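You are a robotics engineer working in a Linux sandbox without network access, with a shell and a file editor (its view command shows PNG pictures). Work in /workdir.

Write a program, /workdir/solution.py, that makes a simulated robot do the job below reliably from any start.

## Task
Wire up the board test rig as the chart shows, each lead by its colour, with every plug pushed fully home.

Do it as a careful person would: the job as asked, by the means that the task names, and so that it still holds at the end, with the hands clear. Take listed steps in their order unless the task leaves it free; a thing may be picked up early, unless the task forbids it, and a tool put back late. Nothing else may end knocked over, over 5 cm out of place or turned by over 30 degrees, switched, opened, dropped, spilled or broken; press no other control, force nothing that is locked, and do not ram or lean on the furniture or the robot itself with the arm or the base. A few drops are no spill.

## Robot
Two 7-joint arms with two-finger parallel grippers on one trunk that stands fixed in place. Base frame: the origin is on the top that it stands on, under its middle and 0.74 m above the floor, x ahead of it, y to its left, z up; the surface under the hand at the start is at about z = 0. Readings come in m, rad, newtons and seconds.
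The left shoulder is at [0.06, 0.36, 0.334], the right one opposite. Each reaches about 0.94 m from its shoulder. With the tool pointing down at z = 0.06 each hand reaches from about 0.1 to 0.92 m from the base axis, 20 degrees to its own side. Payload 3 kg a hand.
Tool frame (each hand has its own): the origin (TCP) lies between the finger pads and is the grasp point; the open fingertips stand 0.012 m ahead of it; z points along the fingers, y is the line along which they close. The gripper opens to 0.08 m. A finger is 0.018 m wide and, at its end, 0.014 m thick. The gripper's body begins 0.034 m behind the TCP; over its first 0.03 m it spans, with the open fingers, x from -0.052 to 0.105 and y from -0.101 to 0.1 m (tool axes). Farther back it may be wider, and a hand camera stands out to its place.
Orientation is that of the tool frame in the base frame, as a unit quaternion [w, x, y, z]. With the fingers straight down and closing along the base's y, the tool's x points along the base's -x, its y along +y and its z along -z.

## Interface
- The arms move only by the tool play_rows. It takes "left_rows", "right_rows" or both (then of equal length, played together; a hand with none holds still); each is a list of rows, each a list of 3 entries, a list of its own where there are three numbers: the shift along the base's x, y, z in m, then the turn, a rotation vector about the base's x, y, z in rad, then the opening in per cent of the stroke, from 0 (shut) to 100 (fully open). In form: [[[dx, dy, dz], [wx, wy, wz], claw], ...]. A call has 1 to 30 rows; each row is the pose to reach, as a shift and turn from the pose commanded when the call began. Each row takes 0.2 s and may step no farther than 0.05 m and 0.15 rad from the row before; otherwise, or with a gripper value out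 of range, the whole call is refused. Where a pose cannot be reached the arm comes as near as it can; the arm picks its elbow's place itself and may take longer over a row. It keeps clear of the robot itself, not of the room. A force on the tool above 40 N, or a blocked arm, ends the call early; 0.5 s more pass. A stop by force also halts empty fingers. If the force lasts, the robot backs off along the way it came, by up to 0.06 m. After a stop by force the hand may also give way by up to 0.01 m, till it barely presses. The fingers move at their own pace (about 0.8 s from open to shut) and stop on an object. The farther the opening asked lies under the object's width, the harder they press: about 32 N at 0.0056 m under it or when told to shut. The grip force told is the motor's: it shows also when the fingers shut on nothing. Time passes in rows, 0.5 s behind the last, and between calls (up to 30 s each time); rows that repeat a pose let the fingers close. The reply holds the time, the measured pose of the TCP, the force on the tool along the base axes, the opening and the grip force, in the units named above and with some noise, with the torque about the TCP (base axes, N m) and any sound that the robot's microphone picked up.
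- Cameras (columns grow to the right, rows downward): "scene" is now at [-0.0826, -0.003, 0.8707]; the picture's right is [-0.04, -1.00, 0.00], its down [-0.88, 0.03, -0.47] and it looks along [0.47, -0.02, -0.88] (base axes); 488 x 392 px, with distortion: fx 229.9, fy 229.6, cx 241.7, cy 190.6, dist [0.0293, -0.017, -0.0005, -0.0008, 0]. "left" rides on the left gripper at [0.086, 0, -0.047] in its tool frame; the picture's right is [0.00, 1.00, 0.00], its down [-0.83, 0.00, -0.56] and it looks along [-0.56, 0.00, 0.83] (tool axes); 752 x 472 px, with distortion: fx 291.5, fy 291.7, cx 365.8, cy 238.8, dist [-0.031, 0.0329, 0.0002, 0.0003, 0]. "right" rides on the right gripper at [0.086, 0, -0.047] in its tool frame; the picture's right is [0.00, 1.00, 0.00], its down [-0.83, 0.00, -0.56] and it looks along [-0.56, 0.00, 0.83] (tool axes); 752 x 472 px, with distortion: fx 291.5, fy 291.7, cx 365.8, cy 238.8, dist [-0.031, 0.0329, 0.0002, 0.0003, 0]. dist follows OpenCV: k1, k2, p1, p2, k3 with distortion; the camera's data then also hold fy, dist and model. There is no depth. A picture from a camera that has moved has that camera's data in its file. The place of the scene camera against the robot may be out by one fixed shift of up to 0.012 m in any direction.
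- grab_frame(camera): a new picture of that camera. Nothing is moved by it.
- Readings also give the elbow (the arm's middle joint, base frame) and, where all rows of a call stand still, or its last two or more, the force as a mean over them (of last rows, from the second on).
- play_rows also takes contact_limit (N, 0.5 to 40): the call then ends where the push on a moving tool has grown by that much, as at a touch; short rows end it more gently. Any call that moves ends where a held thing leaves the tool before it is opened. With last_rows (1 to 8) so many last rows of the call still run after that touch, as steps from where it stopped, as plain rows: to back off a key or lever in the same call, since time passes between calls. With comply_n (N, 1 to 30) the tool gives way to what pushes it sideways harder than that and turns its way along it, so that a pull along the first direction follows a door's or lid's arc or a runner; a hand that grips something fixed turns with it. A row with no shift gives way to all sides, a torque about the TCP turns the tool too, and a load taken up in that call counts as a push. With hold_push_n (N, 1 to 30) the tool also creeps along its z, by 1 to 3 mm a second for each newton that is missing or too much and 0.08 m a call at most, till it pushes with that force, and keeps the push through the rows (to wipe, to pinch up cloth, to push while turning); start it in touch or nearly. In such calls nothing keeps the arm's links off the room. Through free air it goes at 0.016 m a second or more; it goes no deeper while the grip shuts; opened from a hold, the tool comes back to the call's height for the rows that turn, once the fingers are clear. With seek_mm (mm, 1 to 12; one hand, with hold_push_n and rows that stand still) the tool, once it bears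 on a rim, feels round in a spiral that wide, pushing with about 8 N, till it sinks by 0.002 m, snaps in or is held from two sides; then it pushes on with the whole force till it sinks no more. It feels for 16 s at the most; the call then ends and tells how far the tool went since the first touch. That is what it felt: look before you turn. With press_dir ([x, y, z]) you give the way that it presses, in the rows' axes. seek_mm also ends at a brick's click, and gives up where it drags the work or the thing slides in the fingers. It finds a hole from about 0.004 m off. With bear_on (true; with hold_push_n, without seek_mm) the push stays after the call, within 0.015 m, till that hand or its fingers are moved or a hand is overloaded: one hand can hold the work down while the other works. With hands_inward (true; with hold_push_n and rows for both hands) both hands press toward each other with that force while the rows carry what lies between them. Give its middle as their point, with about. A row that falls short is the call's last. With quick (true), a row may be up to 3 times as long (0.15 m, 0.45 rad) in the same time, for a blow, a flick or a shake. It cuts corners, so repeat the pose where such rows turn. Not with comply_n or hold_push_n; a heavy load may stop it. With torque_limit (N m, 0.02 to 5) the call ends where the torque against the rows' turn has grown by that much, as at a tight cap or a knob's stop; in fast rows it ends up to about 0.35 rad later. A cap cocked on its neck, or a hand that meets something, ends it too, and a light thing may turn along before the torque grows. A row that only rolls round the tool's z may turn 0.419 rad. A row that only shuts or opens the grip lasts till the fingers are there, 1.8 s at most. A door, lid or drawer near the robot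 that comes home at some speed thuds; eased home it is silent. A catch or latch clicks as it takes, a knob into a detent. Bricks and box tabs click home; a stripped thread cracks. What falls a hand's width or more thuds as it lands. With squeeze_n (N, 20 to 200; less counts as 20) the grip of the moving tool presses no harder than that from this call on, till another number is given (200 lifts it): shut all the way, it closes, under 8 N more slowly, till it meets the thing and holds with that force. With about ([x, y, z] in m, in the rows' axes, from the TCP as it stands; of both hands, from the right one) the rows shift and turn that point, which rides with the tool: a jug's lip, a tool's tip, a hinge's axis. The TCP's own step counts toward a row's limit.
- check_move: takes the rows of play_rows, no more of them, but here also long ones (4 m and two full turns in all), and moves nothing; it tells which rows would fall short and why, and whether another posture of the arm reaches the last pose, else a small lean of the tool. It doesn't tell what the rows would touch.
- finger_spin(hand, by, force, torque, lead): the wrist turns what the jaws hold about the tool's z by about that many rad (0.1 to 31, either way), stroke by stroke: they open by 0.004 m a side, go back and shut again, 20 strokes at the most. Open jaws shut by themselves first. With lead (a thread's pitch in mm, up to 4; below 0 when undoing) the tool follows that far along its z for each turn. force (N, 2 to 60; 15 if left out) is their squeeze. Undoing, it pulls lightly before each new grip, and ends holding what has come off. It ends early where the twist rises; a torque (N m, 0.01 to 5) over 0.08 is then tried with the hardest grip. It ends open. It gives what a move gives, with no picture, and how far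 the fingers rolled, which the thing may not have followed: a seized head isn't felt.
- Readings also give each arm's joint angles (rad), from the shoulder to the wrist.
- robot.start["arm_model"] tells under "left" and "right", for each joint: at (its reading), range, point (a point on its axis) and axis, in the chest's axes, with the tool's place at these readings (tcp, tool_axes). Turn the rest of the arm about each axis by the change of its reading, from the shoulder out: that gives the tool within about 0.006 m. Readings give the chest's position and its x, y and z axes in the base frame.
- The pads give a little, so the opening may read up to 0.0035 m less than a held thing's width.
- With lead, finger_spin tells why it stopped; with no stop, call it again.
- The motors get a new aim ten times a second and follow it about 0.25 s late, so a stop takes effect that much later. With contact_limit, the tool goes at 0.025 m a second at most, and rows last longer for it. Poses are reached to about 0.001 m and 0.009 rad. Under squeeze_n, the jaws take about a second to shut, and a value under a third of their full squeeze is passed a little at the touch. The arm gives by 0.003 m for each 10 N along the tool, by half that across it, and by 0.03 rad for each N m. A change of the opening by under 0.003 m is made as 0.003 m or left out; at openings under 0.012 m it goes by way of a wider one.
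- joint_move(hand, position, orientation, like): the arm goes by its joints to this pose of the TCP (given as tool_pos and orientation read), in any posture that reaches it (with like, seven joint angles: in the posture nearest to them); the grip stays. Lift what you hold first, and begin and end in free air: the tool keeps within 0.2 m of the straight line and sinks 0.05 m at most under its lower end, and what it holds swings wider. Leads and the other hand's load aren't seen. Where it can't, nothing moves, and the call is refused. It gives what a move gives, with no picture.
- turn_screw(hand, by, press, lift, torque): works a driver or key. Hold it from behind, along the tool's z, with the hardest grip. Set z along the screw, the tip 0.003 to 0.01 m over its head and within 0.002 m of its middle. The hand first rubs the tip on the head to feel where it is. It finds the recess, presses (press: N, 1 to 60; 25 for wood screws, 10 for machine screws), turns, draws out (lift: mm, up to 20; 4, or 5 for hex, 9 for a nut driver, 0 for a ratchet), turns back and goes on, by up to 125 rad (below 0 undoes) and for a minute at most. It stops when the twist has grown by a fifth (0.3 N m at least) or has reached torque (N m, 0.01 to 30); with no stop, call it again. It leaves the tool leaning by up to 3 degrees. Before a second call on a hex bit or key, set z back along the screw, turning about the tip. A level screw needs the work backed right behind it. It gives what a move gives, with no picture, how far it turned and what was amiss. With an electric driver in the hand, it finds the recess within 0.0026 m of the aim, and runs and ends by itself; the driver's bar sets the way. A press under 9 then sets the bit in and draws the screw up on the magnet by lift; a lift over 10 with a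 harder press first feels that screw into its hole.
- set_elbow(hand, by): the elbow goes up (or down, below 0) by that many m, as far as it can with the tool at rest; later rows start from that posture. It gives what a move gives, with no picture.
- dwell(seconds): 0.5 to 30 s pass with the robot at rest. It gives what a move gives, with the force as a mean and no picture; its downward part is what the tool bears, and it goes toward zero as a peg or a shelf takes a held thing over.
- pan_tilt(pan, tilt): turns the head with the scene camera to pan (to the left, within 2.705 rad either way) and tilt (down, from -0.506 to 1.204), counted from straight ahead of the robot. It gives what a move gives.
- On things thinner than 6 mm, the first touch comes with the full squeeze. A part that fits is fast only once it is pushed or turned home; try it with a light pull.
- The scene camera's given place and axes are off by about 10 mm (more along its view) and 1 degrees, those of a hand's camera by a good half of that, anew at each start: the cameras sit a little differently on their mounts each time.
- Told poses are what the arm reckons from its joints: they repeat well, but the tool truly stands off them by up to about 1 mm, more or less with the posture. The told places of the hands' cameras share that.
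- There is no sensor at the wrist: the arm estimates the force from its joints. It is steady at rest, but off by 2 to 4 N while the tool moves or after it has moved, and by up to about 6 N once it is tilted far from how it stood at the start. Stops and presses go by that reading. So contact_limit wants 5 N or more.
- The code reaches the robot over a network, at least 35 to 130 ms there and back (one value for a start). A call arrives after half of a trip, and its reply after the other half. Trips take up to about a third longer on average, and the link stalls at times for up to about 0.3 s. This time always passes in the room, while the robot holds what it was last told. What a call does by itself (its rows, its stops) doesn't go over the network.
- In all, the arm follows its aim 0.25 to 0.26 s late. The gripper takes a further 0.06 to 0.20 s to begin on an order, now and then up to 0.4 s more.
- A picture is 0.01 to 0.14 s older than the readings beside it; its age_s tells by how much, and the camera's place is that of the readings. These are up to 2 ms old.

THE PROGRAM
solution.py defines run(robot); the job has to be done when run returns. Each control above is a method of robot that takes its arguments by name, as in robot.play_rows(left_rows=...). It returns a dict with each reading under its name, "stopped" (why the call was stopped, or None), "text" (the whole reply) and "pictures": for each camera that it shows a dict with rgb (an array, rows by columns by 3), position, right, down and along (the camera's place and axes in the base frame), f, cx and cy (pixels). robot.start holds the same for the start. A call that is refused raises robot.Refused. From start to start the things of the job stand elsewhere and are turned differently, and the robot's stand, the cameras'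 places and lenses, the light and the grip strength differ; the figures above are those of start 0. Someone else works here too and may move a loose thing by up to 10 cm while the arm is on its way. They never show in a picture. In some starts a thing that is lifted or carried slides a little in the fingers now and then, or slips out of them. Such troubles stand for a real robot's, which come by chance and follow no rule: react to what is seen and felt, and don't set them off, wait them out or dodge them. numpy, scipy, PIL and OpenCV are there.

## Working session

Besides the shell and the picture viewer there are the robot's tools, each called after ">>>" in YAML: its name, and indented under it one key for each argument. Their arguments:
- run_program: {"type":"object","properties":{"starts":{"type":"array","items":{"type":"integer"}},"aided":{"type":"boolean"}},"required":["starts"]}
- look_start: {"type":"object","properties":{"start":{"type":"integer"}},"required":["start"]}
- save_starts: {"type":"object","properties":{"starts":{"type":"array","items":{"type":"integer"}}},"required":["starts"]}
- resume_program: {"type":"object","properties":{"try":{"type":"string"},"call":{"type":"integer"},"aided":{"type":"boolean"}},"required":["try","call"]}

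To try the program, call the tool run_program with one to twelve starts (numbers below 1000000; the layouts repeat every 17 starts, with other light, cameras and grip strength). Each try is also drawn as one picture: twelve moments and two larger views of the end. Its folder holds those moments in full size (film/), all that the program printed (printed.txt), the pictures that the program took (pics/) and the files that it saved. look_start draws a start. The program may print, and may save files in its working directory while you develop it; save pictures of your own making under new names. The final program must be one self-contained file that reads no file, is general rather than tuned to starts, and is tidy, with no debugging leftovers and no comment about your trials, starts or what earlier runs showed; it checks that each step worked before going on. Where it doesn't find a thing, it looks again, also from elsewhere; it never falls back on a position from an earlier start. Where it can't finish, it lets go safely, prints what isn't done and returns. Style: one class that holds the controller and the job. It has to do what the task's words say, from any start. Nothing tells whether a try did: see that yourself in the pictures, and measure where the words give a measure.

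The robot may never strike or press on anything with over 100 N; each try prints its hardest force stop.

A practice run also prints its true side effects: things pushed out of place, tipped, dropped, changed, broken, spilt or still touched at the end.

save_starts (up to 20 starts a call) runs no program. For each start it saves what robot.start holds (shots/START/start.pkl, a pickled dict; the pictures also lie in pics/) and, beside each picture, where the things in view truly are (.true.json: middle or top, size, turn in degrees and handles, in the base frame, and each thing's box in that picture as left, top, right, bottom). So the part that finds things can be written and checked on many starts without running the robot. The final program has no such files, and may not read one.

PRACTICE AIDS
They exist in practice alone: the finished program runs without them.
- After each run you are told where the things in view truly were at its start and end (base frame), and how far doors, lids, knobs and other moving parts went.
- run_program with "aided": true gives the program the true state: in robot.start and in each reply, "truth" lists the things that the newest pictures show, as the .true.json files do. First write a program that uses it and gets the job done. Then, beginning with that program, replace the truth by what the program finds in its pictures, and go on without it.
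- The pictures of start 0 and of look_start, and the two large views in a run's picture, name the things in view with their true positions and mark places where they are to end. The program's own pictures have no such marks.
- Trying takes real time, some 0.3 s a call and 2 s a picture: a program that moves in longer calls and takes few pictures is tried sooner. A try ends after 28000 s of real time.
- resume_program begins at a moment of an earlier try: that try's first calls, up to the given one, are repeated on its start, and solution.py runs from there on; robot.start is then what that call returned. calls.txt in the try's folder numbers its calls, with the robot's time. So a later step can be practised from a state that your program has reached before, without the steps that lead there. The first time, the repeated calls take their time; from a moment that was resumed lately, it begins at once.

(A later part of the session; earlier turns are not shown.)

```bash
cd /workdir; cat src/a_head.py src/g_plan.py
```

```text
"""Wires up the board test rig: each lead goes, by its colour, to the sockets that the chart shows.

Poses are (position, rotation matrix) pairs in the base frame. The rig's frame has its origin on
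the bench under the RAIL socket, x into the instruments and y to the left. A plug's frame has its
origin where the pin leaves the body, and x along the pin.
"""
import contextlib
import functools
import itertools
from types import SimpleNamespace

import cv2
import numpy as np
from scipy.optimize import least_squares
from scipy.spatial import cKDTree
from scipy.spatial.transform import Rotation

# The rig: the sockets' places along its front, and each instrument's span and height.
SOCKETS = {
    "supply +": 0.329, "supply EARTH": 0.293, "supply -": 0.257,
    "current meter A": 0.201, "current meter mA": 0.165, "current meter COM": 0.129,
    "jig BAT+": 0.072, "jig BAT-": 0.036, "jig RAIL": 0.0, "jig GND": -0.036, "jig USB": -0.072,
    "voltage meter V": -0.131, "voltage meter COM": -0.167, "flash unit USB": -0.239,
}
SOCKET_HEIGHT = 0.040
INSTRUMENTS = [(0.234, 0.348, 0.110), (0.105, 0.219, 0.100), (-0.094, 0.093, 0.075),
               (-0.190, -0.110, 0.100), (-0.272, -0.205, 0.075)]

# The plugs by the colour of the lead: their sizes, the widest gap of fingers that hold one fit for use,
# and the depth at which its pin has surely entered a socket.
BODY_LENGTH, BOOT_LENGTH, EDGE_RADIUS = 0.028, 0.010, 0.0025
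BANANA = SimpleNamespace(half_width=0.006, half_height=0.006, pin=0.014, widest=0.0139, entered=0.005)
USB = SimpleNamespace(half_width=0.008, half_height=0.005, pin=0.009, widest=0.0163, entered=0.0025)
PLUGS = {"black": BANANA, "red": BANANA, "green": BANANA, "yellow": BANANA, "white": USB, "blue": BANANA}

# The colour scores at which a pixel begins to have a lead's colour, and has it wholly.
COLOUR_SCALES = {"black": (0.4, 0.8), "red": (0.3, 0.9), "green": (0.12, 0.42), "yellow": (0.35, 0.95),
                 "white": (0.05, 0.35), "blue": (0.18, 0.56)}
SHADE_SCALES = {"black": (0.2, 1.2), "white": (-0.3, 0.4)}

# The robot: the mast of the head, the left hand's waiting place, a hand's corners, where the arms stand,
# and the point between the pads that a hand's camera faces (tool frame).
MAST = np.zeros(3), np.array([-0.2, 0.0, 0.62])
PARK = np.array([0.60, 0.33, 0.78])
HAND_CORNERS = np.array([[0.1, 0.0, -0.06], [0.0, 0.1, -0.06], [0.0, -0.1, -0.06]])
BASES = np.array([[0.06, 0.36], [0.06, -0.36]])
PAD_FRONT = np.array([0.009, 0.0, 0.001])
HANDS = ("left", "right")
STROKE = 0.08
FINGER_THICKNESS = 0.014
EMPTY_GAP, THICKEST_CABLE = 0.0005, 0.008
GIVE = 0.0003  # how far an arm yields to a force, in m for each N
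LIGHT_GRIP, FULL_GRIP = 20, 200

# The job: how far behind its front a plug is held, and the fingers' heights over the bench when
# they carry a plug, pass over the rig, are clear of all leads, draw a plugged lead taut and have a
# whole lead hanging from them.
GRIP_BACK = 0.021
CARRY_HEIGHT = 0.095
CLEAR_HEIGHT = 0.135
FREE_HEIGHT = 0.25
TAUT_HEIGHT = 0.42
HANG_HEIGHT = 0.505
OUT_LIMIT = 0.004  # a plug that seems to stand farther out of its socket is not home

# Loose leads: the places along the rig where one may be laid, the distance between its plugs there, and
# the hand's way to land it (back from and aside of the far plug's spot, down, turned and leaning).
SLOTS = np.arange(-0.36, 0.431, 0.01)
LEAD_WIDTH = 0.05
LANDING = ((0.02, 0.02, 0.0, 2.7, 0.1), (0.02, 0.02, 0.06, 2.7, 0.2), (0.07, 0.025, 0.15, 2.7, 0.35),
           (0.11, 0.035, 0.25, 2.5, 0.4), (0.09, 0.07, 0.32, 1.3, 0.35))

CHART = {"black": ["supply -", "jig BAT-"], "red": ["supply +", "current meter A"],
         "green": ["jig GND", "voltage meter COM"], "yellow": ["current meter COM", "jig BAT+"],
         "white": ["jig USB", "flash unit USB"], "blue": ["jig RAIL", "voltage meter V"]}


# ---------------------------------------------------------------- choosing grasps

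HAND_POINTS = np.vstack([
    box_points((-0.022, 0.022), (-0.101, 0.101), (-0.034, -0.034), 0.011),
    box_points((-0.028, 0.028), (-0.103, 0.103), (-0.075, -0.055), 0.03),
    box_points((-0.052, -0.029), (-0.018, 0.018), (-0.045, -0.045), 0.004),
    box_points((-0.052, -0.052), (-0.018, 0.018), (-0.082, -0.045), 0.012),
    box_points((0.094, 0.094), (-0.022, 0.022), (-0.049, -0.049), 0.011),
    box_points((0.109, 0.109), (-0.022, 0.022), (-0.068, -0.068), 0.011)])


def clearance(tool, opening, rig, plugged):
    """How far the hand stays from the instruments and the plugs in them, at a pose and straight above it."""
    outer = opening / 2 + FINGER_THICKNESS
    fingers = box_points((-0.009, 0.009), (-outer, outer), (-0.034, 0.012), 0.015)
    x, y, z = within(rig, place(tool, np.vstack([HAND_POINTS, fingers]))).T[..., None]
    blocks = [(0.0, right - 0.008, left + 0.008, top) for right, left, top in INSTRUMENTS]
    blocks += [(0.042, SOCKETS[name] - 0.008, SOCKETS[name] + 0.008, SOCKET_HEIGHT + 0.006) for name in plugged]
    depth, right, left, top = np.array(blocks).T
    gaps = np.maximum([-depth - x, np.maximum(right - y, y - left), z - top], 0)
    return np.linalg.norm(gaps, axis=0).min()


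def grasp_pose(plug, grasp):
    """The tool's pose for a grasp on a lying plug or its cable."""
    point = place(plug, grasp.point)
    point[2] = grasp.height + 0.012 * np.cos(grasp.tilt) + 0.009 * np.sin(grasp.tilt)
    return point, fingers_down(yaw_of(plug[1]) + grasp.yaw, grasp.tilt)


def under_fingers(points, tool, opening, margin=0.0):
    """The area of a bench map's points that lies under or between the open fingers."""
    frame = tool[0], heading(yaw_of(-tool[1]))
    return area_within(points, frame, (-0.011 - 2 * margin, 0.014 + margin), opening / 2 + FINGER_THICKNESS + margin)


def make_grasp(plug, point, yaw, skew, tilt, width):
    """A grasp at a point and yaw in the plug's frame. On the body, the fingertips stay above lying cables."""
    on_body = point[0] > -BODY_LENGTH and np.linalg.norm(point) < BODY_LENGTH
    grasp = SimpleNamespace(point=point, yaw=yaw + skew, tilt=tilt, on_body=on_body, behind=0.007,
                            height=0.0012 if on_body else 0.0003, ahead=plug.pose[1][:, 0], onward=[],
                            opening=(width + 0.018 * abs(np.sin(skew))) / np.cos(skew) + 0.009)
    tool = grasp_pose(plug.pose, grasp)
    grasp.bodies = under_fingers(plug.bodies, tool, grasp.opening)
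    grasp.lying = under_fingers(plug.lying, tool, grasp.opening, 0.001)
    grasp.hanging = under_fingers(plug.hanging, tool, grasp.opening, 0.003)
    if on_body and grasp.lying > 12:
        grasp.height = 0.0042
    grasp.tool = grasp_pose(plug.pose, grasp)
    return grasp


def can_take(arm, rig, plugged, grasp):
    """Whether the wrist can turn that far, which is farther inward than outward, and the hand has room."""
    return (-1.6 < inward(arm) * yaw_of(-grasp.tool[1]) < 2.9
            and clearance(grasp.tool, grasp.opening, rig, plugged) > 0.0045)


def misses_near(tool, missed):
    return sum(np.linalg.norm(tool[0][:2] - point[:2]) < 0.008 for point in missed)


def hold_on(tool, plug, grasp):
    """The pose in the tool of a plug that lay flat and that the fingers have centred and squared."""
    rotation = heading(yaw_of(-tool[1]))
    front = np.r_[tool[0][:2], plug.shape.half_height] - rotation @ grasp.point
    return compose(invert(tool), (front, rotation))


def plugging_grasp(arm, rig, plugged, missed, plug, name):
    """The cost of the best grasp with which this arm can take a plug and push it into a socket, and that grasp."""
    options, point, socket = [], np.array([-GRIP_BACK, 0, 0]), (socket_point(rig, name), rig[1])
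    for share, tilt in itertools.product(np.arange(0, 0.81, 0.2), np.arange(0.25, 0.56, 0.025)):
        skew = -np.clip(yaw_of(plug.pose[1]), -share, share)
        grasp = make_grasp(plug, point, 0.0, skew, tilt, 2 * plug.shape.half_width)
        home = compose(socket, invert(hold_on(grasp.tool, plug, grasp)))
        home = shifted(home, [0, 0, 0.0012 - grasp.height])
        grasp.onward = [shifted(grasp.tool, [0, 0, 0.08]), shifted(home, [0, 0, 0.045]), home]
        if (grasp.bodies < 10 and misses_near(grasp.tool, missed) < 2 and can_take(arm, rig, plugged, grasp)
                and clearance(home, 2 * plug.shape.half_width + 0.009, rig, []) > 0.002):
            cost = 3 * tilt + 3 * skew ** 2 + share / 10 + (grasp.lying > 12) + min(grasp.hanging / 50, 4)
            options.append((cost, grasp, home))
    options = sorted(options, key=lambda option: option[0])[:25]
    costs = [cost + max(least_strain(arm, pose) for pose in (grasp.tool, shifted(grasp.tool, [0, 0, 0.11]), home))
             for cost, grasp, home in options]
    return (min(costs), options[np.argmin(costs)][1]) if options and min(costs) < 10 else (np.inf, None)


def socket_grasp(rig, plug, socket):
    """The most upright grasp on a plug in a socket that leaves the hand room to push it home."""
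    grasp = SimpleNamespace(point=np.array([-GRIP_BACK, 0, 0]), yaw=0.0, on_body=True, behind=0.007,
                            height=SOCKET_HEIGHT - plug.shape.half_height + 0.0012,
                            opening=2 * plug.shape.half_width + 0.009)
    for grasp.tilt in np.arange(0.25, 0.56, 0.025):
        if clearance(grasp_pose(socket, grasp), grasp.opening, rig, []) > 0.002:
            break
    grasp.tool = grasp_pose((plug.pose[0], socket[1]), grasp)
    return grasp


def fetching_grasp(arm, rig, plugged, missed, plug):
    """The cost of the best grasp anywhere on a plug or its cable, to bring it to a better place, and that grasp."""
    options = []
    for index, frame in enumerate(plug.cable[:20]):
        point, rotation = compose(invert(plug.pose), frame)
        width = 2 * plug.shape.half_width if index < 2 else 0.007
        for skew, tilt in itertools.product(np.arange(-0.9, 0.91, 0.3), (0.0, 0.2, 0.4)):
            grasp = make_grasp(plug, point, yaw_of(rotation), skew, tilt, width)
            grasp.behind, grasp.ahead = 0.01 * index, frame[1][:, 0]
            if can_take(arm, rig, plugged, grasp):
                options.append((grasp.bodies / 4 + grasp.lying / (150 if grasp.on_body else 25) + grasp.hanging / 50
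                                + 4 * np.sin(skew) ** 2 + tilt + 3 * misses_near(grasp.tool, missed)
                                + (0 if grasp.on_body else 0.5 + 0.2 * index), grasp))
    options = sorted(options, key=lambda option: option[0])[:50]
    costs = [cost + max(least_strain(arm, shifted(grasp.tool, [0, 0, up])) for up in (0, 0.11))
             for cost, grasp in options]
    return (min(costs), options[np.argmin(costs)][1]) if options and min(costs) < 60 else (np.inf, None)


def sweep_start(rig, plugged, plug, tool):
    """How far aside the shut fingers come down, clear of the hanging cables, to push them out of the way."""
    options = [(np.inf, np.zeros(3))]
    for distance, angle in itertools.product(np.arange(0, 0.046, 0.0075), np.arange(16) * np.pi / 8):
        shift = distance * rig[1] @ heading(angle)[:, 0]
        start = shifted(tool, shift + [0, 0, 0.01])
        if clearance(start, 0.0, rig, plugged) > 0.004:
            taut = max(distance * np.cos(angle), 0)
            options.append((under_fingers(plug.hanging, start, 0.0, 0.003) / 25 + 25 * distance + 80 * taut, shift))
    return min(options, key=lambda option: option[0])[1]


# ---------------------------------------------------------------- choosing places

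def rig_y(rig, plug):
    return within(rig, plug.middle)[1]


def cramping(points):
    """By how much plugs at these points lie too near to an arm's base for the hand to take them leaning forward."""
    offsets = (points[..., None, :2] - BASES) * [1, 1.3]
    return np.maximum(0.315 - np.linalg.norm(offsets, axis=-1).min(-1), 0)


def clear_spots(rig, bench, colour, wanted, other_end, asides=(0.0,)):
    """Places for a plug to lie in front of the rig, with their costs, the best first.

    A good place is near the rig's y = wanted, on that side of the lead's other end, which is at
    y = other_end, and clear of the other leads at each of some distances aside.
    """
    others = [lead for name, lead in bench.leads.items() if name != colour]
    unseen = bench.grid[~bench.seen][::9]
    points = within(rig, np.vstack([lead.raised for lead in others] + [unseen]))[:, :2]
    weights = np.concatenate([np.full(len(lead.raised), 1.5 + 2 * lead.hangs) + lead.wide for lead in others]
                             + [np.full(len(unseen), 2.0)])
    options = []
    for depth, y in itertools.product(np.arange(0.08, 0.161, 0.01), wanted + np.arange(-0.14, 0.141, 0.007)):
        if SLOTS[0] - 0.04 < y < SLOTS[-1] + 0.04:
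            covered = sum(weights @ np.exp(-np.sum(((points - [-depth, y + aside]) / [0.03, 0.028]) ** 2, axis=1))
                          for aside in asides) / 200
            width = (y - other_end) * np.sign(wanted - other_end)
            cost = (covered + 8 * abs(y - wanted) + 150 * (y - wanted) ** 2 + 8 * abs(depth - 0.09) + (width < 0)
                    + 80 * max(0.045 - abs(width), 0) + 30 * max(abs(width) - 0.22, 0))
            spot = place(rig, [-depth, y, 0])
            options.append((cost + 150 * cramping(spot), spot))
    return sorted(options, key=lambda option: option[0])


def laying_pose(arm, spots, grasp):
    """The cost of the best of some spots for a held plug, and the tool's pose that lays it there, facing the rig."""
    options = []
    for cost, spot in spots[:120:2]:
        pose = spot + [-grasp.behind, 0, min(grasp.tool[0][2], 0.017)], fingers_down(0, grasp.tilt)
        options.append((cost + least_strain(arm, pose) / 3, pose))
    return min(options, key=lambda option: option[0])


def lifting_path(arm, plug, grasp):
    """The cost of the best way to lift a whole lead by a plug, and its tool poses.

    The hand goes up over the lead's bend, so that a lead that is hooked into it is not dragged toward the rig.
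    """
    bend, side, options = plug.cable[:20][-1][0], inward(arm), []
    for x, aside in itertools.product((0.27, 0.3, 0.33, 0.36), (-0.1, -0.05, 0.0, 0.05, 0.1, 0.15)):
        path = [(np.array([x, bend[1] + aside * side, z]), fingers_down(side * yaw))
                for z, yaw in ((0.17, 0.8), (HANG_HEIGHT - grasp.behind, 2.1))]
        off_bend = np.linalg.norm((path[0][0] - bend)[:2])
        options.append((15 * off_bend + max(least_strain(arm, pose) for pose in path) / 3, path))
    return min(options, key=lambda option: option[0])


def landing_path(arm, rig, spots, grasp):
    """The cost of the best spot for the far plug of a hanging lead, that spot, and the tool's poses to land it.

    The held plug is led round in a U. It always points the way it goes, so that the lead gets no twist.
    """
    side, top, options = inward(arm), HANG_HEIGHT - grasp.behind, []
    for cost, spot in spots[:90:3]:
        path = [(place((spot, rig[1]), [-back, side * aside, max(top - drop, 0.13)]),
                 rig[1] @ heading(0, -lean) @ fingers_down(side * yaw, grasp.tilt))
                for back, aside, drop, yaw, lean in LANDING]
        options.append((cost + max(least_strain(arm, pose) for pose in path) / 3, spot, path))
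    return min(options, key=lambda option: option[0])


def pair_up(rig, plugs, names):
    """Pairs of a plug and a socket's name, with costs: the lead's other plug is neither covered nor dragged along."""
    pairs = []
    for plug, name in itertools.product(plugs, names):
        cost = 2 * abs(SOCKETS[name] - rig_y(rig, plug))
        for other in plugs:
            if other is not plug:
                point = within(rig, other.middle)[:2]
                leg = np.array([[-0.07, SOCKETS[name]], [point[0] - 0.17, rig_y(rig, plug)]])
                gap = min(segment_distance(point, *leg), segment_distance(point, leg[0] * [0, 1], leg[0]))
                cost += 2.5 * np.exp(-(gap / 0.028) ** 2) + 12 * max(abs(SOCKETS[name] - point[1]) - 0.14, 0)
        pairs.append((cost, plug, name))
    return pairs


# ---------------------------------------------------------------- choosing the order

def lead_places(rig, plugs):
    """Points of a loose lead in the rig's frame, its plugs first: as it lies, and as it would lie in each slot."""
    stops, ends = (0, 5, 10, 15), (plugs * 2)[:2]
    lying = [within(rig, plug.cable[:stop + 1][-1][0])[:2] for stop in stops for plug in ends]
    laid = [[-0.09 - 0.01 * stop, side * LEAD_WIDTH / 2] for stop in stops for side in (-1, 1)]
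    return np.concatenate([[lying], laid + np.outer(SLOTS, [0, 1])[:, None]])


def covering(ends, places):
    """How badly a lead that hangs in a V between two points along the rig covers a loose lead in each place."""
    depth, aside = -places[..., 0], np.abs(places[..., 1] - np.mean(ends))
    outside = aside - np.interp(depth, (0.07, 0.2), (np.ptp(ends) / 2, 0.02))
    under = (np.exp(-(np.hypot(np.maximum(outside, 0), np.maximum(depth - 0.2, 0)) / 0.03) ** 2)
             * np.interp(-outside, (0.03, 0.07), (1.0, 0.5)))
    return 1.5 * under[:, :2].sum(1) + 0.3 * under[:, 2:].max(1)


def overlap(first, second):
    """How much two loose leads are in each other's way, for each pair of their places."""
    offsets = (first[:, None, :, None] - second[:, None]) / [0.06, 0.028]
    near = np.exp(-np.sum(offsets ** 2, -1))
    return 4 * np.maximum(near[:, :, :2].max((2, 3)), near[..., :2].max((2, 3))) + 1.0 * near.max((2, 3))


def next_action(rig, wiring, loose, linked, movable):
    """The lead to go on with, the slot to move it to (None: it is plugged in), and whether it is lifted for that.

    A plugged lead hangs over the bench in front of its sockets, where plugs are then hard to take. So all
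    orders are played through, in which the leads that would be covered may first be moved to a free slot.
    """
    ends = {colour: np.array([SOCKETS[name] for name in names]) for colour, names in wiring.items()}
    places = {colour: lead_places(rig, plugs) for colour, plugs in loose.items()}
    ys = {colour: places[colour][:, :2, 1].mean(1) for colour in loose}
    goals = {colour: np.clip(ys[colour], ends[colour].min(), ends[colour].max()) for colour in loose}
    far = {colour: np.interp(np.abs(ys[colour] - goals[colour]), (0.05, 0.19, 0.5), (0, 0.3, 6)) for colour in loose}
    covered = {(top, lead): covering(ends[top], places[lead]) for top in wiring for lead in loose}
    crowded = {pair: overlap(places[pair[0]], places[pair[1]]) for pair in itertools.permutations(loose, 2)}
    slots = place(rig, [[-0.08, y, 0] for y in (0, *SLOTS)])

    def hindered(top, lead, at):
        """A lead is covered by the one that is plugged in, or lies on that one's way to its sockets."""
        return covered[top, lead] + ((ys[lead] - ys[top][at[top]]) * (ys[lead] - goals[top][at[top]]) < 0)

    def partners(lead, at):
        return [other for other in wiring if {lead, other} in linked and not at[lead] and not at.get(other)]

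    def dragging(lead, others, at):
        """A lead on its way to its sockets drags a loose one that is hooked into it, and pulls on a plugged one."""
        way = abs(ys[lead][0] - ends[lead].mean())
        return sum(0.2 + 5 * way if other in others else 2.5 for other in partners(lead, at))

    def picking(lead, others, at):
        costs = [sum(plug.crowding.get(other, 0) for other in others if not at[other]) for plug in loose[lead]]
        return (min(costs) + 0.5 * max(costs)) * (not at[lead])

    def moving(lead, others, at):
        """The costs of moving a lead to each slot, and for which it has to be lifted rather than shifted."""
        lifted = np.abs(ys[lead] - ys[lead][0]) > (0 if partners(lead, at) else 0.2)
        for other in others:
            lifted |= (ys[other][at[other]] - ys[lead][0]) * (ys[other][at[other]] - ys[lead]) < 0
        barred = ((np.abs(slots[:, 1]) > np.where(lifted, 0.26, 0.49)) | lifted & (PLUGS[lead] is USB)
                  | (lead not in movable))
        upset = sum(2.5 if PLUGS[other] is USB else 0.7 for other in partners(lead, at) if other in others)
        return (1 + (0.3 + upset) * lifted + 100 * barred + 100 * cramping(slots)
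                + sum(crowded[lead, other][:, at[other]] for other in others)
                + sum(covered[top, lead] for top in wiring if top != lead and top not in others)), lifted

    def outcome(order):
        at, total, actions = dict.fromkeys(order, 0), 0.0, []
        for turn_number, colour in enumerate(order):
            later = order[turn_number + 1:]
            for rank, lead in [*enumerate(later, 1), (0, colour)]:
                hooked = colour in partners(lead, at) if rank else partners(lead, at)
                if at[lead] or not (hooked or rank and hindered(colour, lead, at)[0] > 0.3):
                    continue
                others = [other for other in (colour, *later) if other != lead]
                costs, lifted = moving(lead, others, at)
                costs[0] = 2.5 * len(partners(lead, at))
                slot = np.argmin(costs + far[lead] + sum(hindered(top, lead, at) for top in others[:rank]))
                if slot:
                    total += costs[slot] + picking(lead, others, at) + 0.01 * len(later)
                    at[lead] = slot
                    actions.append((lead, SLOTS[slot - 1], bool(lifted[slot])))
            total += (far[colour][at[colour]] + dragging(colour, later, at) + picking(colour, later, at)
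                      + sum(hindered(colour, lead, at)[at[lead]] for lead in later))
            actions.append((colour, None, False))
        return total, actions

    return min(map(outcome, itertools.permutations(loose)), key=lambda result: result[0])[1][0]
```

```bash
cd /workdir; sed -n 300,425p src/h_job.py
```

```text
            if fits.sum() > 20 and fits.mean() > 0.4:
                tool = grasp_pose(pose, grasp)
            elif grasp.hanging + grasp.lying == 0 and misses_near(tool, self.missed) < 2:
                raise RuntimeError("the plug is no longer where it was seen")
        above = shifted(tool, [0, 0, 0.0145 - grasp.height])
        if sweeping:
            start = shifted(above, sweep_start(self.rig, self.plugged, plug, tool))
            self.move(shifted(start, [0, 0, 0.032]), hold=1)
            self.move(start, step=0.005, contact_limit=8)
            self.move(above, step=0.005, contact_limit=8)
            self.set_fingers(grasp.opening)
        else:
            self.move(shifted(above, [0, 0, 0.006]))
        return tool

    def flatten(self, press):
        """Presses a lightly held plug onto the bench, since its cable may have tipped it, and then grips it hard."""
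        top = self.pose()[0][2]
        self.play([0, 0, -press], step=0.002, hold=2)
        self.set_fingers(0.0)
        self.play([0, 0, press - top + self.pose()[0][2]], hold=1)

    def draw_back(self, grasp):
        """Brings the held plug far enough from the rig to pass up by its knobs and the plugs that are in."""
        x, y, _ = within(self.rig, self.pose()[0])
        crowded = any(abs(SOCKETS[name] - y) < 0.05 + grasp.behind for name in self.plugged)
        room = x + min((0.08 if crowded else 0.055) + grasp.behind, 0.14)
        if room > 0.002:
            self.play(-room * self.rig[1][:, 0] + [0, 0, 0.002], step=0.005, contact_limit=25)

    def lift(self, plug, grasp):
        """Draws a plug out from under the cables that cross it and lifts it."""
        x, y, _ = within(plug.pose, plug.hanging).T
        crossing = x[(np.abs(y) < 0.008) & (x > -0.02 - 2 * grasp.behind) & (x < plug.shape.pin + 0.003)]
        if len(crossing) > 10:
            self.play(-min(plug.shape.pin + 0.006 - np.median(crossing), 0.045) * grasp.ahead + [0, 0, 0.003],
                      step=0.005, contact_limit=8)
        self.draw_back(grasp)
        self.rise(CARRY_HEIGHT)

    def lay_out(self, step):
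        """Lifts a whole lead till it hangs free of all others, and lands its far plug on a clear spot."""
        colour = step.plug.colour
        self.travel(*step.lifting, onward=step.landing[:1], tolerance=0.025)
        self.linked = {pair for pair in self.linked if colour not in pair}
        self.travel(*step.landing, onward=[(step.far_spot + [0.02, 0, CARRY_HEIGHT], fingers_down(0, step.grasp.tilt))])
        self.loose[colour], step.spots = [laid_plug(step.far_spot)], step.near_spots

    def lay_down(self, step):
        """Lays the held plug on a clear place, trailing it so that it lies straight."""
        plug, grasp = step.plug, step.grasp
        _, pose = laying_pose(self.arm, step.spots, grasp)
        trail = np.array([0 if grasp.on_body else min(grasp.behind, 0.04), 0, 0])
        self.travel((np.r_[(pose[0] + trail)[:2], CARRY_HEIGHT], pose[1]), onward=[pose])
        self.move(shifted(pose, trail + [0, 0, 0.04]))
        self.move(pose, step=0.005, contact_limit=7)
        self.loose[plug.colour] = [laid_plug(pose[0] * [1, 1, 0] + [grasp.behind, 0, 0]), *self.other_plugs(plug)]
        self.release()

    def other_plugs(self, plug):
        return [other for other in self.loose[plug.colour] if other is not plug]

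    def release(self):
        """Opens the fingers and takes them up.

        A cable may cling to one of them. So they shut once more, and rise till a plugged lead would be taut.
        """
        self.held, cable = None, self.gap < THICKEST_CABLE
        self.set_fingers(max(self.gap + 0.009, 0.015))
        if cable:
            self.rise(CARRY_HEIGHT)
            self.set_fingers(0.0, LIGHT_GRIP)
            self.set_fingers(0.015)
        self.rise(FREE_HEIGHT)
        if cable and self.plugged:
            self.ease()
            self.rise(TAUT_HEIGHT)

    def let_go(self):
        """After a step that failed: lays down whatever is held and takes the hand up out of the way."""
        if self.held and self.gap > EMPTY_GAP:
            try:
                self.draw_back(self.held.grasp)
                self.rise(CARRY_HEIGHT)
                self.lay_down(self.held)
            except RuntimeError as trouble:
                print(f"The plug is put down on the spot: {trouble}")
        if self.opening[self.hand] == 0 and self.gap > EMPTY_GAP:
            self.play([0, 0, min(0.018 - self.pose()[0][2], 0)], step=0.005, contact_limit=8)
            self.release()
        self.held = None
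        if np.linalg.norm(self.force) > 12 and self.pose()[0][2] > 0.07:
            self.shed_cable(0.006, 2)
        self.rise(FREE_HEIGHT)

    def carry_out(self, step):
        """Takes a plug, and plugs it in if the step names a socket; else lays it down in a better place."""
        plug, grasp = step.plug, step.grasp
        self.take(step)
        self.held, hold = step, hold_on(self.pose(), plug, grasp)
        self.lift(plug, grasp)
        if step.lifting:
            self.lay_out(step)
        if not step.name:
            return self.lay_down(step)
        self.check_hold(plug.shape)
        socket, step.at_socket = self.aim(plug, step.name, hold), True
        rest = self.enter(plug.shape, socket, hold)
        self.level(plug.shape, socket, hold, rest)
        self.push_home(plug.shape, socket, hold, rest)
        self.leave_socket(plug, step.name)

    def leave_socket(self, plug, name):
        self.plugged[name], self.held = plug.colour, None
        self.loose[plug.colour] = self.other_plugs(plug)
        self.set_fingers(2 * plug.shape.half_width + 0.009)
        self.play(self.rig[1] @ [-0.012, 0, 0.03], step=0.012)
        self.rise(FREE_HEIGHT)

    def aim(self, plug, name, hold):
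        """Carries the plug to its socket and looks past it; gives the socket's pose as the camera sees it."""
        socket = socket_point(self.rig, name), self.rig[1]
        side = np.sign(within(socket, self.pose()[0])[1]) or 1.0

        def tool_at(back, aside, up):
            return compose(socket, compose((np.array([-plug.shape.pin - back, aside, up]), np.eye(3)), invert(hold)))
```

```bash
cd /workdir; cat src/f_plug.py
```

```text
# ---------------------------------------------------------------- seeing the plugs

def body_points(shape):
    """Points on a plug's body, a box with rounded edges, in the plug's frame."""
    normals = box_points((-1, 1), (-1, 1), (-1, 1), 0.9)
    normals /= np.linalg.norm(normals, axis=1, keepdims=True)
    normals = np.vstack([normals, np.eye(3), -np.eye(3)])
    corners = box_points((EDGE_RADIUS - BODY_LENGTH, -EDGE_RADIUS),
                         np.array([-1, 1]) * (shape.half_width - EDGE_RADIUS),
                         np.array([-1, 1]) * (shape.half_height - EDGE_RADIUS), 1.0)
    return (corners[:, None] + EDGE_RADIUS * normals).reshape(-1, 3)


def outline(view, pose, shape, count=72):
    """Points of the body's outline (plug's frame) with their outward normals in the picture."""
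    points = body_points(shape)
    pixels = project(view, place(pose, points))
    hull = cv2.convexHull(pixels.astype(np.float32), returnPoints=False)[:, 0]
    hull = np.r_[hull, hull[0]]
    way = np.r_[0, np.cumsum(np.linalg.norm(np.diff(pixels[hull], axis=0), axis=1))]
    stops = np.linspace(0, way[-1], count, endpoint=False)
    points = np.column_stack([np.interp(stops, way, axis) for axis in points[hull].T])
    pixels = project(view, place(pose, points))
    normals = (np.roll(pixels, -1, 0) - np.roll(pixels, 1, 0))[:, ::-1] * [1, -1]
    normals /= np.linalg.norm(normals, axis=1, keepdims=True) + 1e-9
    boot = place(pose, [[-BODY_LENGTH, 0, 0], [-BODY_LENGTH - BOOT_LENGTH - 0.006, 0, -0.001]])
    boot_radius = 0.0038 * view.lens[0, 0] / max(within(view.pose, boot[0])[2], 0.02)
    free = (segment_distance(pixels, *project(view, boot)) > boot_radius) & in_picture(view, pixels)
    return points[free], normals[free]


def edge_drops(share, pixels, normals, span):
    """How steeply the share falls outward at offsets of up to span pixels from each outline point."""
    offsets = np.arange(-span - 1, span + 1.01, 0.25)
    profiles = sample(share, pixels[:, None] + offsets[:, None] * normals[:, None])
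    return offsets[4:-4], profiles[:, :-8] - profiles[:, 8:]


def fit_plug(view, grey, colour, pose, spread, reach):
    """Moves a plug's pose till its outline lies on the edges in a picture.

    spread is how far the pose may be off along and about the plug's axes, and reach how many
    pixels off the plug is looked for. Gives the pose and which points of the outline fit.
    """
    def moved(step):
        pivot = np.array([-BODY_LENGTH / 2, 0, 0])
        rotation = turn(step[3:] * spread[3:])
        return compose(pose, (pivot + step[:3] * spread[:3] - rotation @ pivot, rotation))

    share = colour_share(view.rgb, grey, colour, shades=True)
    step, spread = np.zeros(6), np.asarray(spread, float)
    for span in (None, 3.0, 2.0, 1.5):
        points, normals = outline(view, moved(step), PLUGS[colour])
        if len(points) < 10:
            return pose, np.zeros(1, bool)
        pixels, rows = project(view, place(moved(step), points)), np.arange(len(points))
        offsets, drops = edge_drops(share, pixels, normals, span or reach)
        if span is None:
            shifts = box_points((-reach, reach), (-reach, reach), (0, 0), 0.5)[::2, :2]
            shifts = shifts[np.linalg.norm(shifts, axis=1) < reach]
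            columns = np.round(4 * (shifts @ normals.T + reach)).astype(int)
            support = np.sqrt(np.maximum(drops - 0.04, 0))[rows, columns].sum(1)
            edges, found = pixels + shifts[support.argmax()], rows >= 0
        else:
            best = np.argmax(drops * np.exp(-0.5 * (offsets / span) ** 2), axis=1)
            weights = np.maximum(drops, 0) ** 2 * (np.abs(offsets - offsets[best, None]) < 1.3) + 1e-9
            edges = pixels + normals * (weights @ offsets / weights.sum(1))[:, None]
            found = drops[rows, best] > 0.17

        def misfit(trial):
            return np.sum((project(view, place(moved(trial), points)) - edges) * normals, axis=1)

        def residuals(trial):
            error = misfit(trial)[found] / ((span or reach) / 2.5)
            return np.r_[np.sign(error) * np.sqrt(np.log1p(error ** 2)), trial]

        step = least_squares(residuals, step, max_nfev=8).x
    return moved(step), found & (np.abs(misfit(step)) < 1.0)


def bench_map(view, rig, plugged):
    """The bench round the camera as seen from above, 1 mm to a pixel, with the part that is in sight."""
    camera = within(rig, view.pose[0])
    reach = min(1.1 * camera[2], 0.34)
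    depth = np.clip(0.16 - camera[0], 0.2, rig[0][0] - 0.13)
    grid = plane_grid(place(rig, [-0.003, camera[1] + reach, 0.007]), -0.001 * rig[1][:, 1],
                      -0.001 * rig[1][:, 0], int(2000 * reach), int(1000 * depth))
    pixels = project(view, grid)
    hidden = np.zeros(view.rgb.shape[:2], np.uint8)
    for name in plugged:
        block = box_points((-0.036, 0), (-0.009, 0.009), (-0.008, 0.008), 1.0)
        block = project(view, place((socket_point(rig, name), rig[1]), block))
        cv2.fillConvexPoly(hidden, cv2.convexHull(block.astype(np.int32)), 1)
    under_fingers = pixels[..., 1] < view.lens[1, 2] + 0.34 * view.lens[1, 1]
    shown = in_picture(view, pixels) & under_fingers
    seen = shown & (sample(hidden, pixels, cv2.INTER_NEAREST) == 0)
    shown[-1] = shown[:, 0] = shown[:, -1] = False
    rgb = sample(view.rgb, pixels)
    tint = np.median(rgb[seen], axis=0) if seen.any() else np.ones(3)
    light = np.where(seen, rgb.mean(2), tint.mean()).astype(np.uint8)
    grey = cv2.medianBlur(light, 61)[..., None] * tint / max(tint.mean(), 1)
    inner = cv2.erode(shown.astype(np.uint8), np.ones((45, 45), np.uint8))
    return SimpleNamespace(view=view, grid=grid, rgb=rgb, seen=seen, inner=inner, grey=grey, tint=tint)


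def on_map(bench, point):
    """Whether a plug at a point would show on a bench map."""
    corner = bench.grid[0, 0]
    row, column = (round((point - corner) @ (step - corner) / 1e-6) for step in (bench.grid[1, 0], bench.grid[0, 1]))
    return row < bench.inner.shape[0] and 0 <= column < bench.inner.shape[1] and bench.inner[max(row, 0), column]


def plug_pattern(shape, yaw):
    """Weights that answer with 1 to a plug on the bench map, with its body's middle in the centre."""
    down, across = np.mgrid[-34:35, -34:35] * 0.001
    ahead = -down * np.cos(yaw) - across * np.sin(yaw)
    side = np.abs(down * np.sin(yaw) - across * np.cos(yaw))
    body = (np.abs(ahead) < 0.012) & (side < shape.half_width)
    flanks = body & (side > 0.003)
    tail = (ahead < -0.016) & (ahead > -0.032) & (side < 0.002)
    around = ((np.abs(ahead + 0.004) < 0.018) & (np.abs(side - shape.half_width - 0.008) < 0.002)
              | (np.abs(ahead - 0.023) < 0.003) & (side < shape.half_width))
    parts = ((body, 0.3), (flanks, 0.5), (tail, 0.2), (around, -0.8))
    return sum(weight * part / part.sum() for part, weight in parts).astype(np.float32)


def grey_near(bench, point):
    nearest = np.linalg.norm(bench.grid[::4, ::4] - point, axis=-1).argmin()
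    return bench.grey[::4, ::4].reshape(-1, 3)[nearest]


def find_plugs(bench, rig, colour):
    """The loose plugs of one colour in a view from above, the clearest first. In doubt, a plug faces the rig."""
    shape = PLUGS[colour]
    share = colour_share(bench.rgb, bench.grey, colour) * bench.seen
    yaws = np.arange(36) * np.pi / 18
    answers = np.array([cv2.filter2D(share, -1, plug_pattern(shape, yaw), borderType=cv2.BORDER_CONSTANT)
                        + 0.03 * (np.cos(yaw) - 1) for yaw in yaws])
    best, plugs = answers.max(0) * bench.inner, []
    for _ in range(5):
        row, column = np.unravel_index(best.argmax(), best.shape)
        score = best[row, column]
        if score < 0.3:
            break
        cv2.circle(best, (int(column), int(row)), 11, 0, -1)
        middle = np.r_[bench.grid[row, column, :2], shape.half_height]
        rotation = rig[1] @ heading(yaws[answers[:, row, column].argmax()])
        pose, fits = fit_plug(bench.view, grey_near(bench, middle), colour,
                              (middle + rotation[:, 0] * BODY_LENGTH / 2, rotation),
                              [0.004, 0.004, 0.001, 0.02, 0.02, 0.2], 5.0)
        middle = place(pose, [-BODY_LENGTH / 2, 0, 0])
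        if fits.sum() > max(0.5, 1 - score) * max(len(fits), 50) and all(
                np.linalg.norm(middle - other.middle) > 0.011 for other in plugs):
            plugs.append(SimpleNamespace(colour=colour, shape=shape, pose=pose, middle=middle,
                                         clarity=score + fits.mean()))
    return sorted(plugs, key=lambda plug: -plug.clarity)


def plug_at_socket(bench, socket, colour):
    """The plug of this colour that sticks in a socket, wholly or in part, in a view from above, or None."""
    shape, fitted = PLUGS[colour], []
    for back in (0.0, 0.006, 0.012):
        start = shifted(socket, -back * socket[1][:, 0])
        pose, fits = fit_plug(bench.view, grey_near(bench, start[0] - [0.03, 0, 0]), colour, start,
                              [0.003, 0.001, 0.0005, 0.02, 0.02, 0.05], 4.0)
        out = -within(socket, pose[0])[0]
        if fits.sum() > 0.4 * max(len(fits), 50) and -0.003 < out < shape.pin:
            fitted.append(SimpleNamespace(colour=colour, shape=shape, pose=pose, clarity=fits.mean(), out=out,
                                          bench=bench, middle=place(pose, [-BODY_LENGTH / 2, 0, 0])))
    return max(fitted, key=lambda plug: plug.clarity, default=None)


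def lead_masks(bench):
    """Where each lead shows on the bench map; dark patches that only line another lead are its shadow."""
    masks = {}
    for colour in PLUGS:
        grey = cv2.dilate(bench.grey, np.ones((51, 51))) if colour == "white" else bench.grey
        score = colour_score(bench.rgb, grey, colour)
        shares = {"black": (0.45, 0.55), "white": (0.08, 0.35)}.get(colour, (0.25, 1.0))
        least, most = np.interp(shares, (0, 1), COLOUR_SCALES[colour])
        mask = (score > np.clip(0.55 * cv2.dilate(score, np.ones((7, 7))), least, most)) & bench.seen
        masks[colour] = cv2.morphologyEx(mask.astype(np.uint8), cv2.MORPH_OPEN, np.ones((2, 2)))
    others = cv2.dilate(sum(masks.values()) - masks["black"], np.ones((13, 13)))
    count, labels = cv2.connectedComponents(masks["black"])
    masks["black"] *= np.bincount(labels[others == 0], minlength=count)[labels] > 20
    return masks


def map_leads(bench, rig, plugged):
    """For each colour, the points of the bench map that its lead covers and which of them are as wide as a plug.

    A lead that is plugged in hangs above the bench near the rig, so its points are also given at that height.
    """
    camera, leads = bench.view.pose[0], {}
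    for colour, mask in lead_masks(bench).items():
        wide = cv2.morphologyEx(mask, cv2.MORPH_OPEN, cv2.getStructuringElement(cv2.MORPH_ELLIPSE, (9, 9))) > 0
        points = raised = bench.grid[mask > 0]
        hangs = colour in plugged.values()
        for _ in range(2 * hangs):
            height = np.interp(-within(rig, raised)[:, 0], (0.045, 0.16), (SOCKET_HEIGHT, 0.007))
            raised = camera + (points - camera) * ((camera[2] - height) / (camera[2] - points[:, 2]))[:, None]
        done = list(plugged.values()).count(colour) == 2
        leads[colour] = SimpleNamespace(points=points, raised=raised, wide=wide[mask > 0] & (not done), hangs=hangs)
    return leads


def follow_cable(plug, points):
    """Frames 1 cm apart along a plug's axis and on along its cable, each facing the way to the plug's pin."""
    frames = [(place(plug.pose, [-back, 0, 0]), heading(yaw_of(plug.pose[1]))) for back in (0.014, 0.024, 0.034)]
    hidden = 0
    while len(frames) < 25 and hidden < 4:
        x, y, _ = within(frames[-1], points).T
        ahead = (np.abs(np.hypot(x, y) - 0.01) < 0.002) & (np.abs(y) < -0.7 * x)
        hidden = 0 if ahead.sum() > 3 else hidden + 1
        rotation = frames[-1][1] @ heading(0 if hidden else np.median(np.arctan(y[ahead] / x[ahead])))
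        frames.append((frames[-1][0] - 0.01 * rotation[:, 0], rotation))
    return frames[:len(frames) - hidden]


def crossings(loose):
    """The pairs of colours whose loose leads cross each other."""
    def straddles(first, second):
        along, offset = np.diff(first, axis=0)[:, None], second - first[:-1, None]
        left = along[..., 0] * offset[..., 1] > along[..., 1] * offset[..., 0]
        return left[:, 1:] != left[:, :-1]

    lines = [(colour, np.array([point for point, _ in plug.cable])) for colour in loose for plug in loose[colour]]
    return {frozenset((first, second)) for (first, a), (second, b) in itertools.combinations(lines, 2)
            if first != second and (straddles(a, b) & straddles(b, a).T).any()}


def survey_plug(plug, bench):
    """Notes a plug's cable and what is in the fingers' way near it: other plugs, lying and hanging cables."""
    shape, plug.cable, plug.crowding = plug.shape, follow_cable(plug, bench.leads[plug.colour].points), {}
    bodies = [place(other.pose, box_points((0, other.shape.pin), (-0.0015, 0.0015), (0, 0), 0.0015))
              for plugs in bench.plugs.values() for other in plugs if other is not plug]
    lying, hanging = [], []
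    for colour, lead in bench.leads.items():
        x, y, _ = within(plug.pose, lead.points).T
        beside = (x > -BODY_LENGTH - BOOT_LENGTH) & (x < 0.003) & (np.abs(y) < shape.half_width + 0.003)
        own = (x > -0.002) & (x < shape.pin + 0.003) & (np.abs(y) < shape.half_width) & (colour in ("white", "black"))
        if colour == "black":
            own |= beside & (np.abs(y) > shape.half_width - 0.001)
        if colour == plug.colour:
            own |= beside
            for (start, _), (end, _) in zip(plug.cable, plug.cable[1:]):
                own |= segment_distance(lead.points[:, :2], start[:2], end[:2]) < 0.005
        on_top = np.sum(beside & ~own & (np.abs(y) < 0.004)) > 15
        bodies.append(lead.points[~own & lead.wide])
        lying.append(lead.raised[~own & (lead.raised[:, 2] < 0.022)])
        hanging.append(lead.raised[~own & (lead.hangs or on_top)])
        near = ~own & (np.abs(x + GRIP_BACK) < 0.016) & (np.abs(y) < 0.026)
        plug.crowding[colour] = min(near.sum() / 100, 0.6) + min(np.sum(near & lead.wide) / 30, 1.5) + on_top
    plug.bodies, plug.lying, plug.hanging = np.vstack(bodies), np.vstack(lying), np.vstack(hanging)


def laid_plug(point):
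    """What is known of a plug that has been laid down and not yet seen again."""
    return SimpleNamespace(middle=point, cable=[(point, np.eye(3))], crowding={})


def area_within(points, frame, xs, half_width):
    """How many square millimetres the points of a bench map cover in a strip along a frame's x axis."""
    x, y, _ = within(frame, points).T
    return int(np.sum((x > xs[0]) & (x < xs[1]) & (np.abs(y) < half_width)))
```

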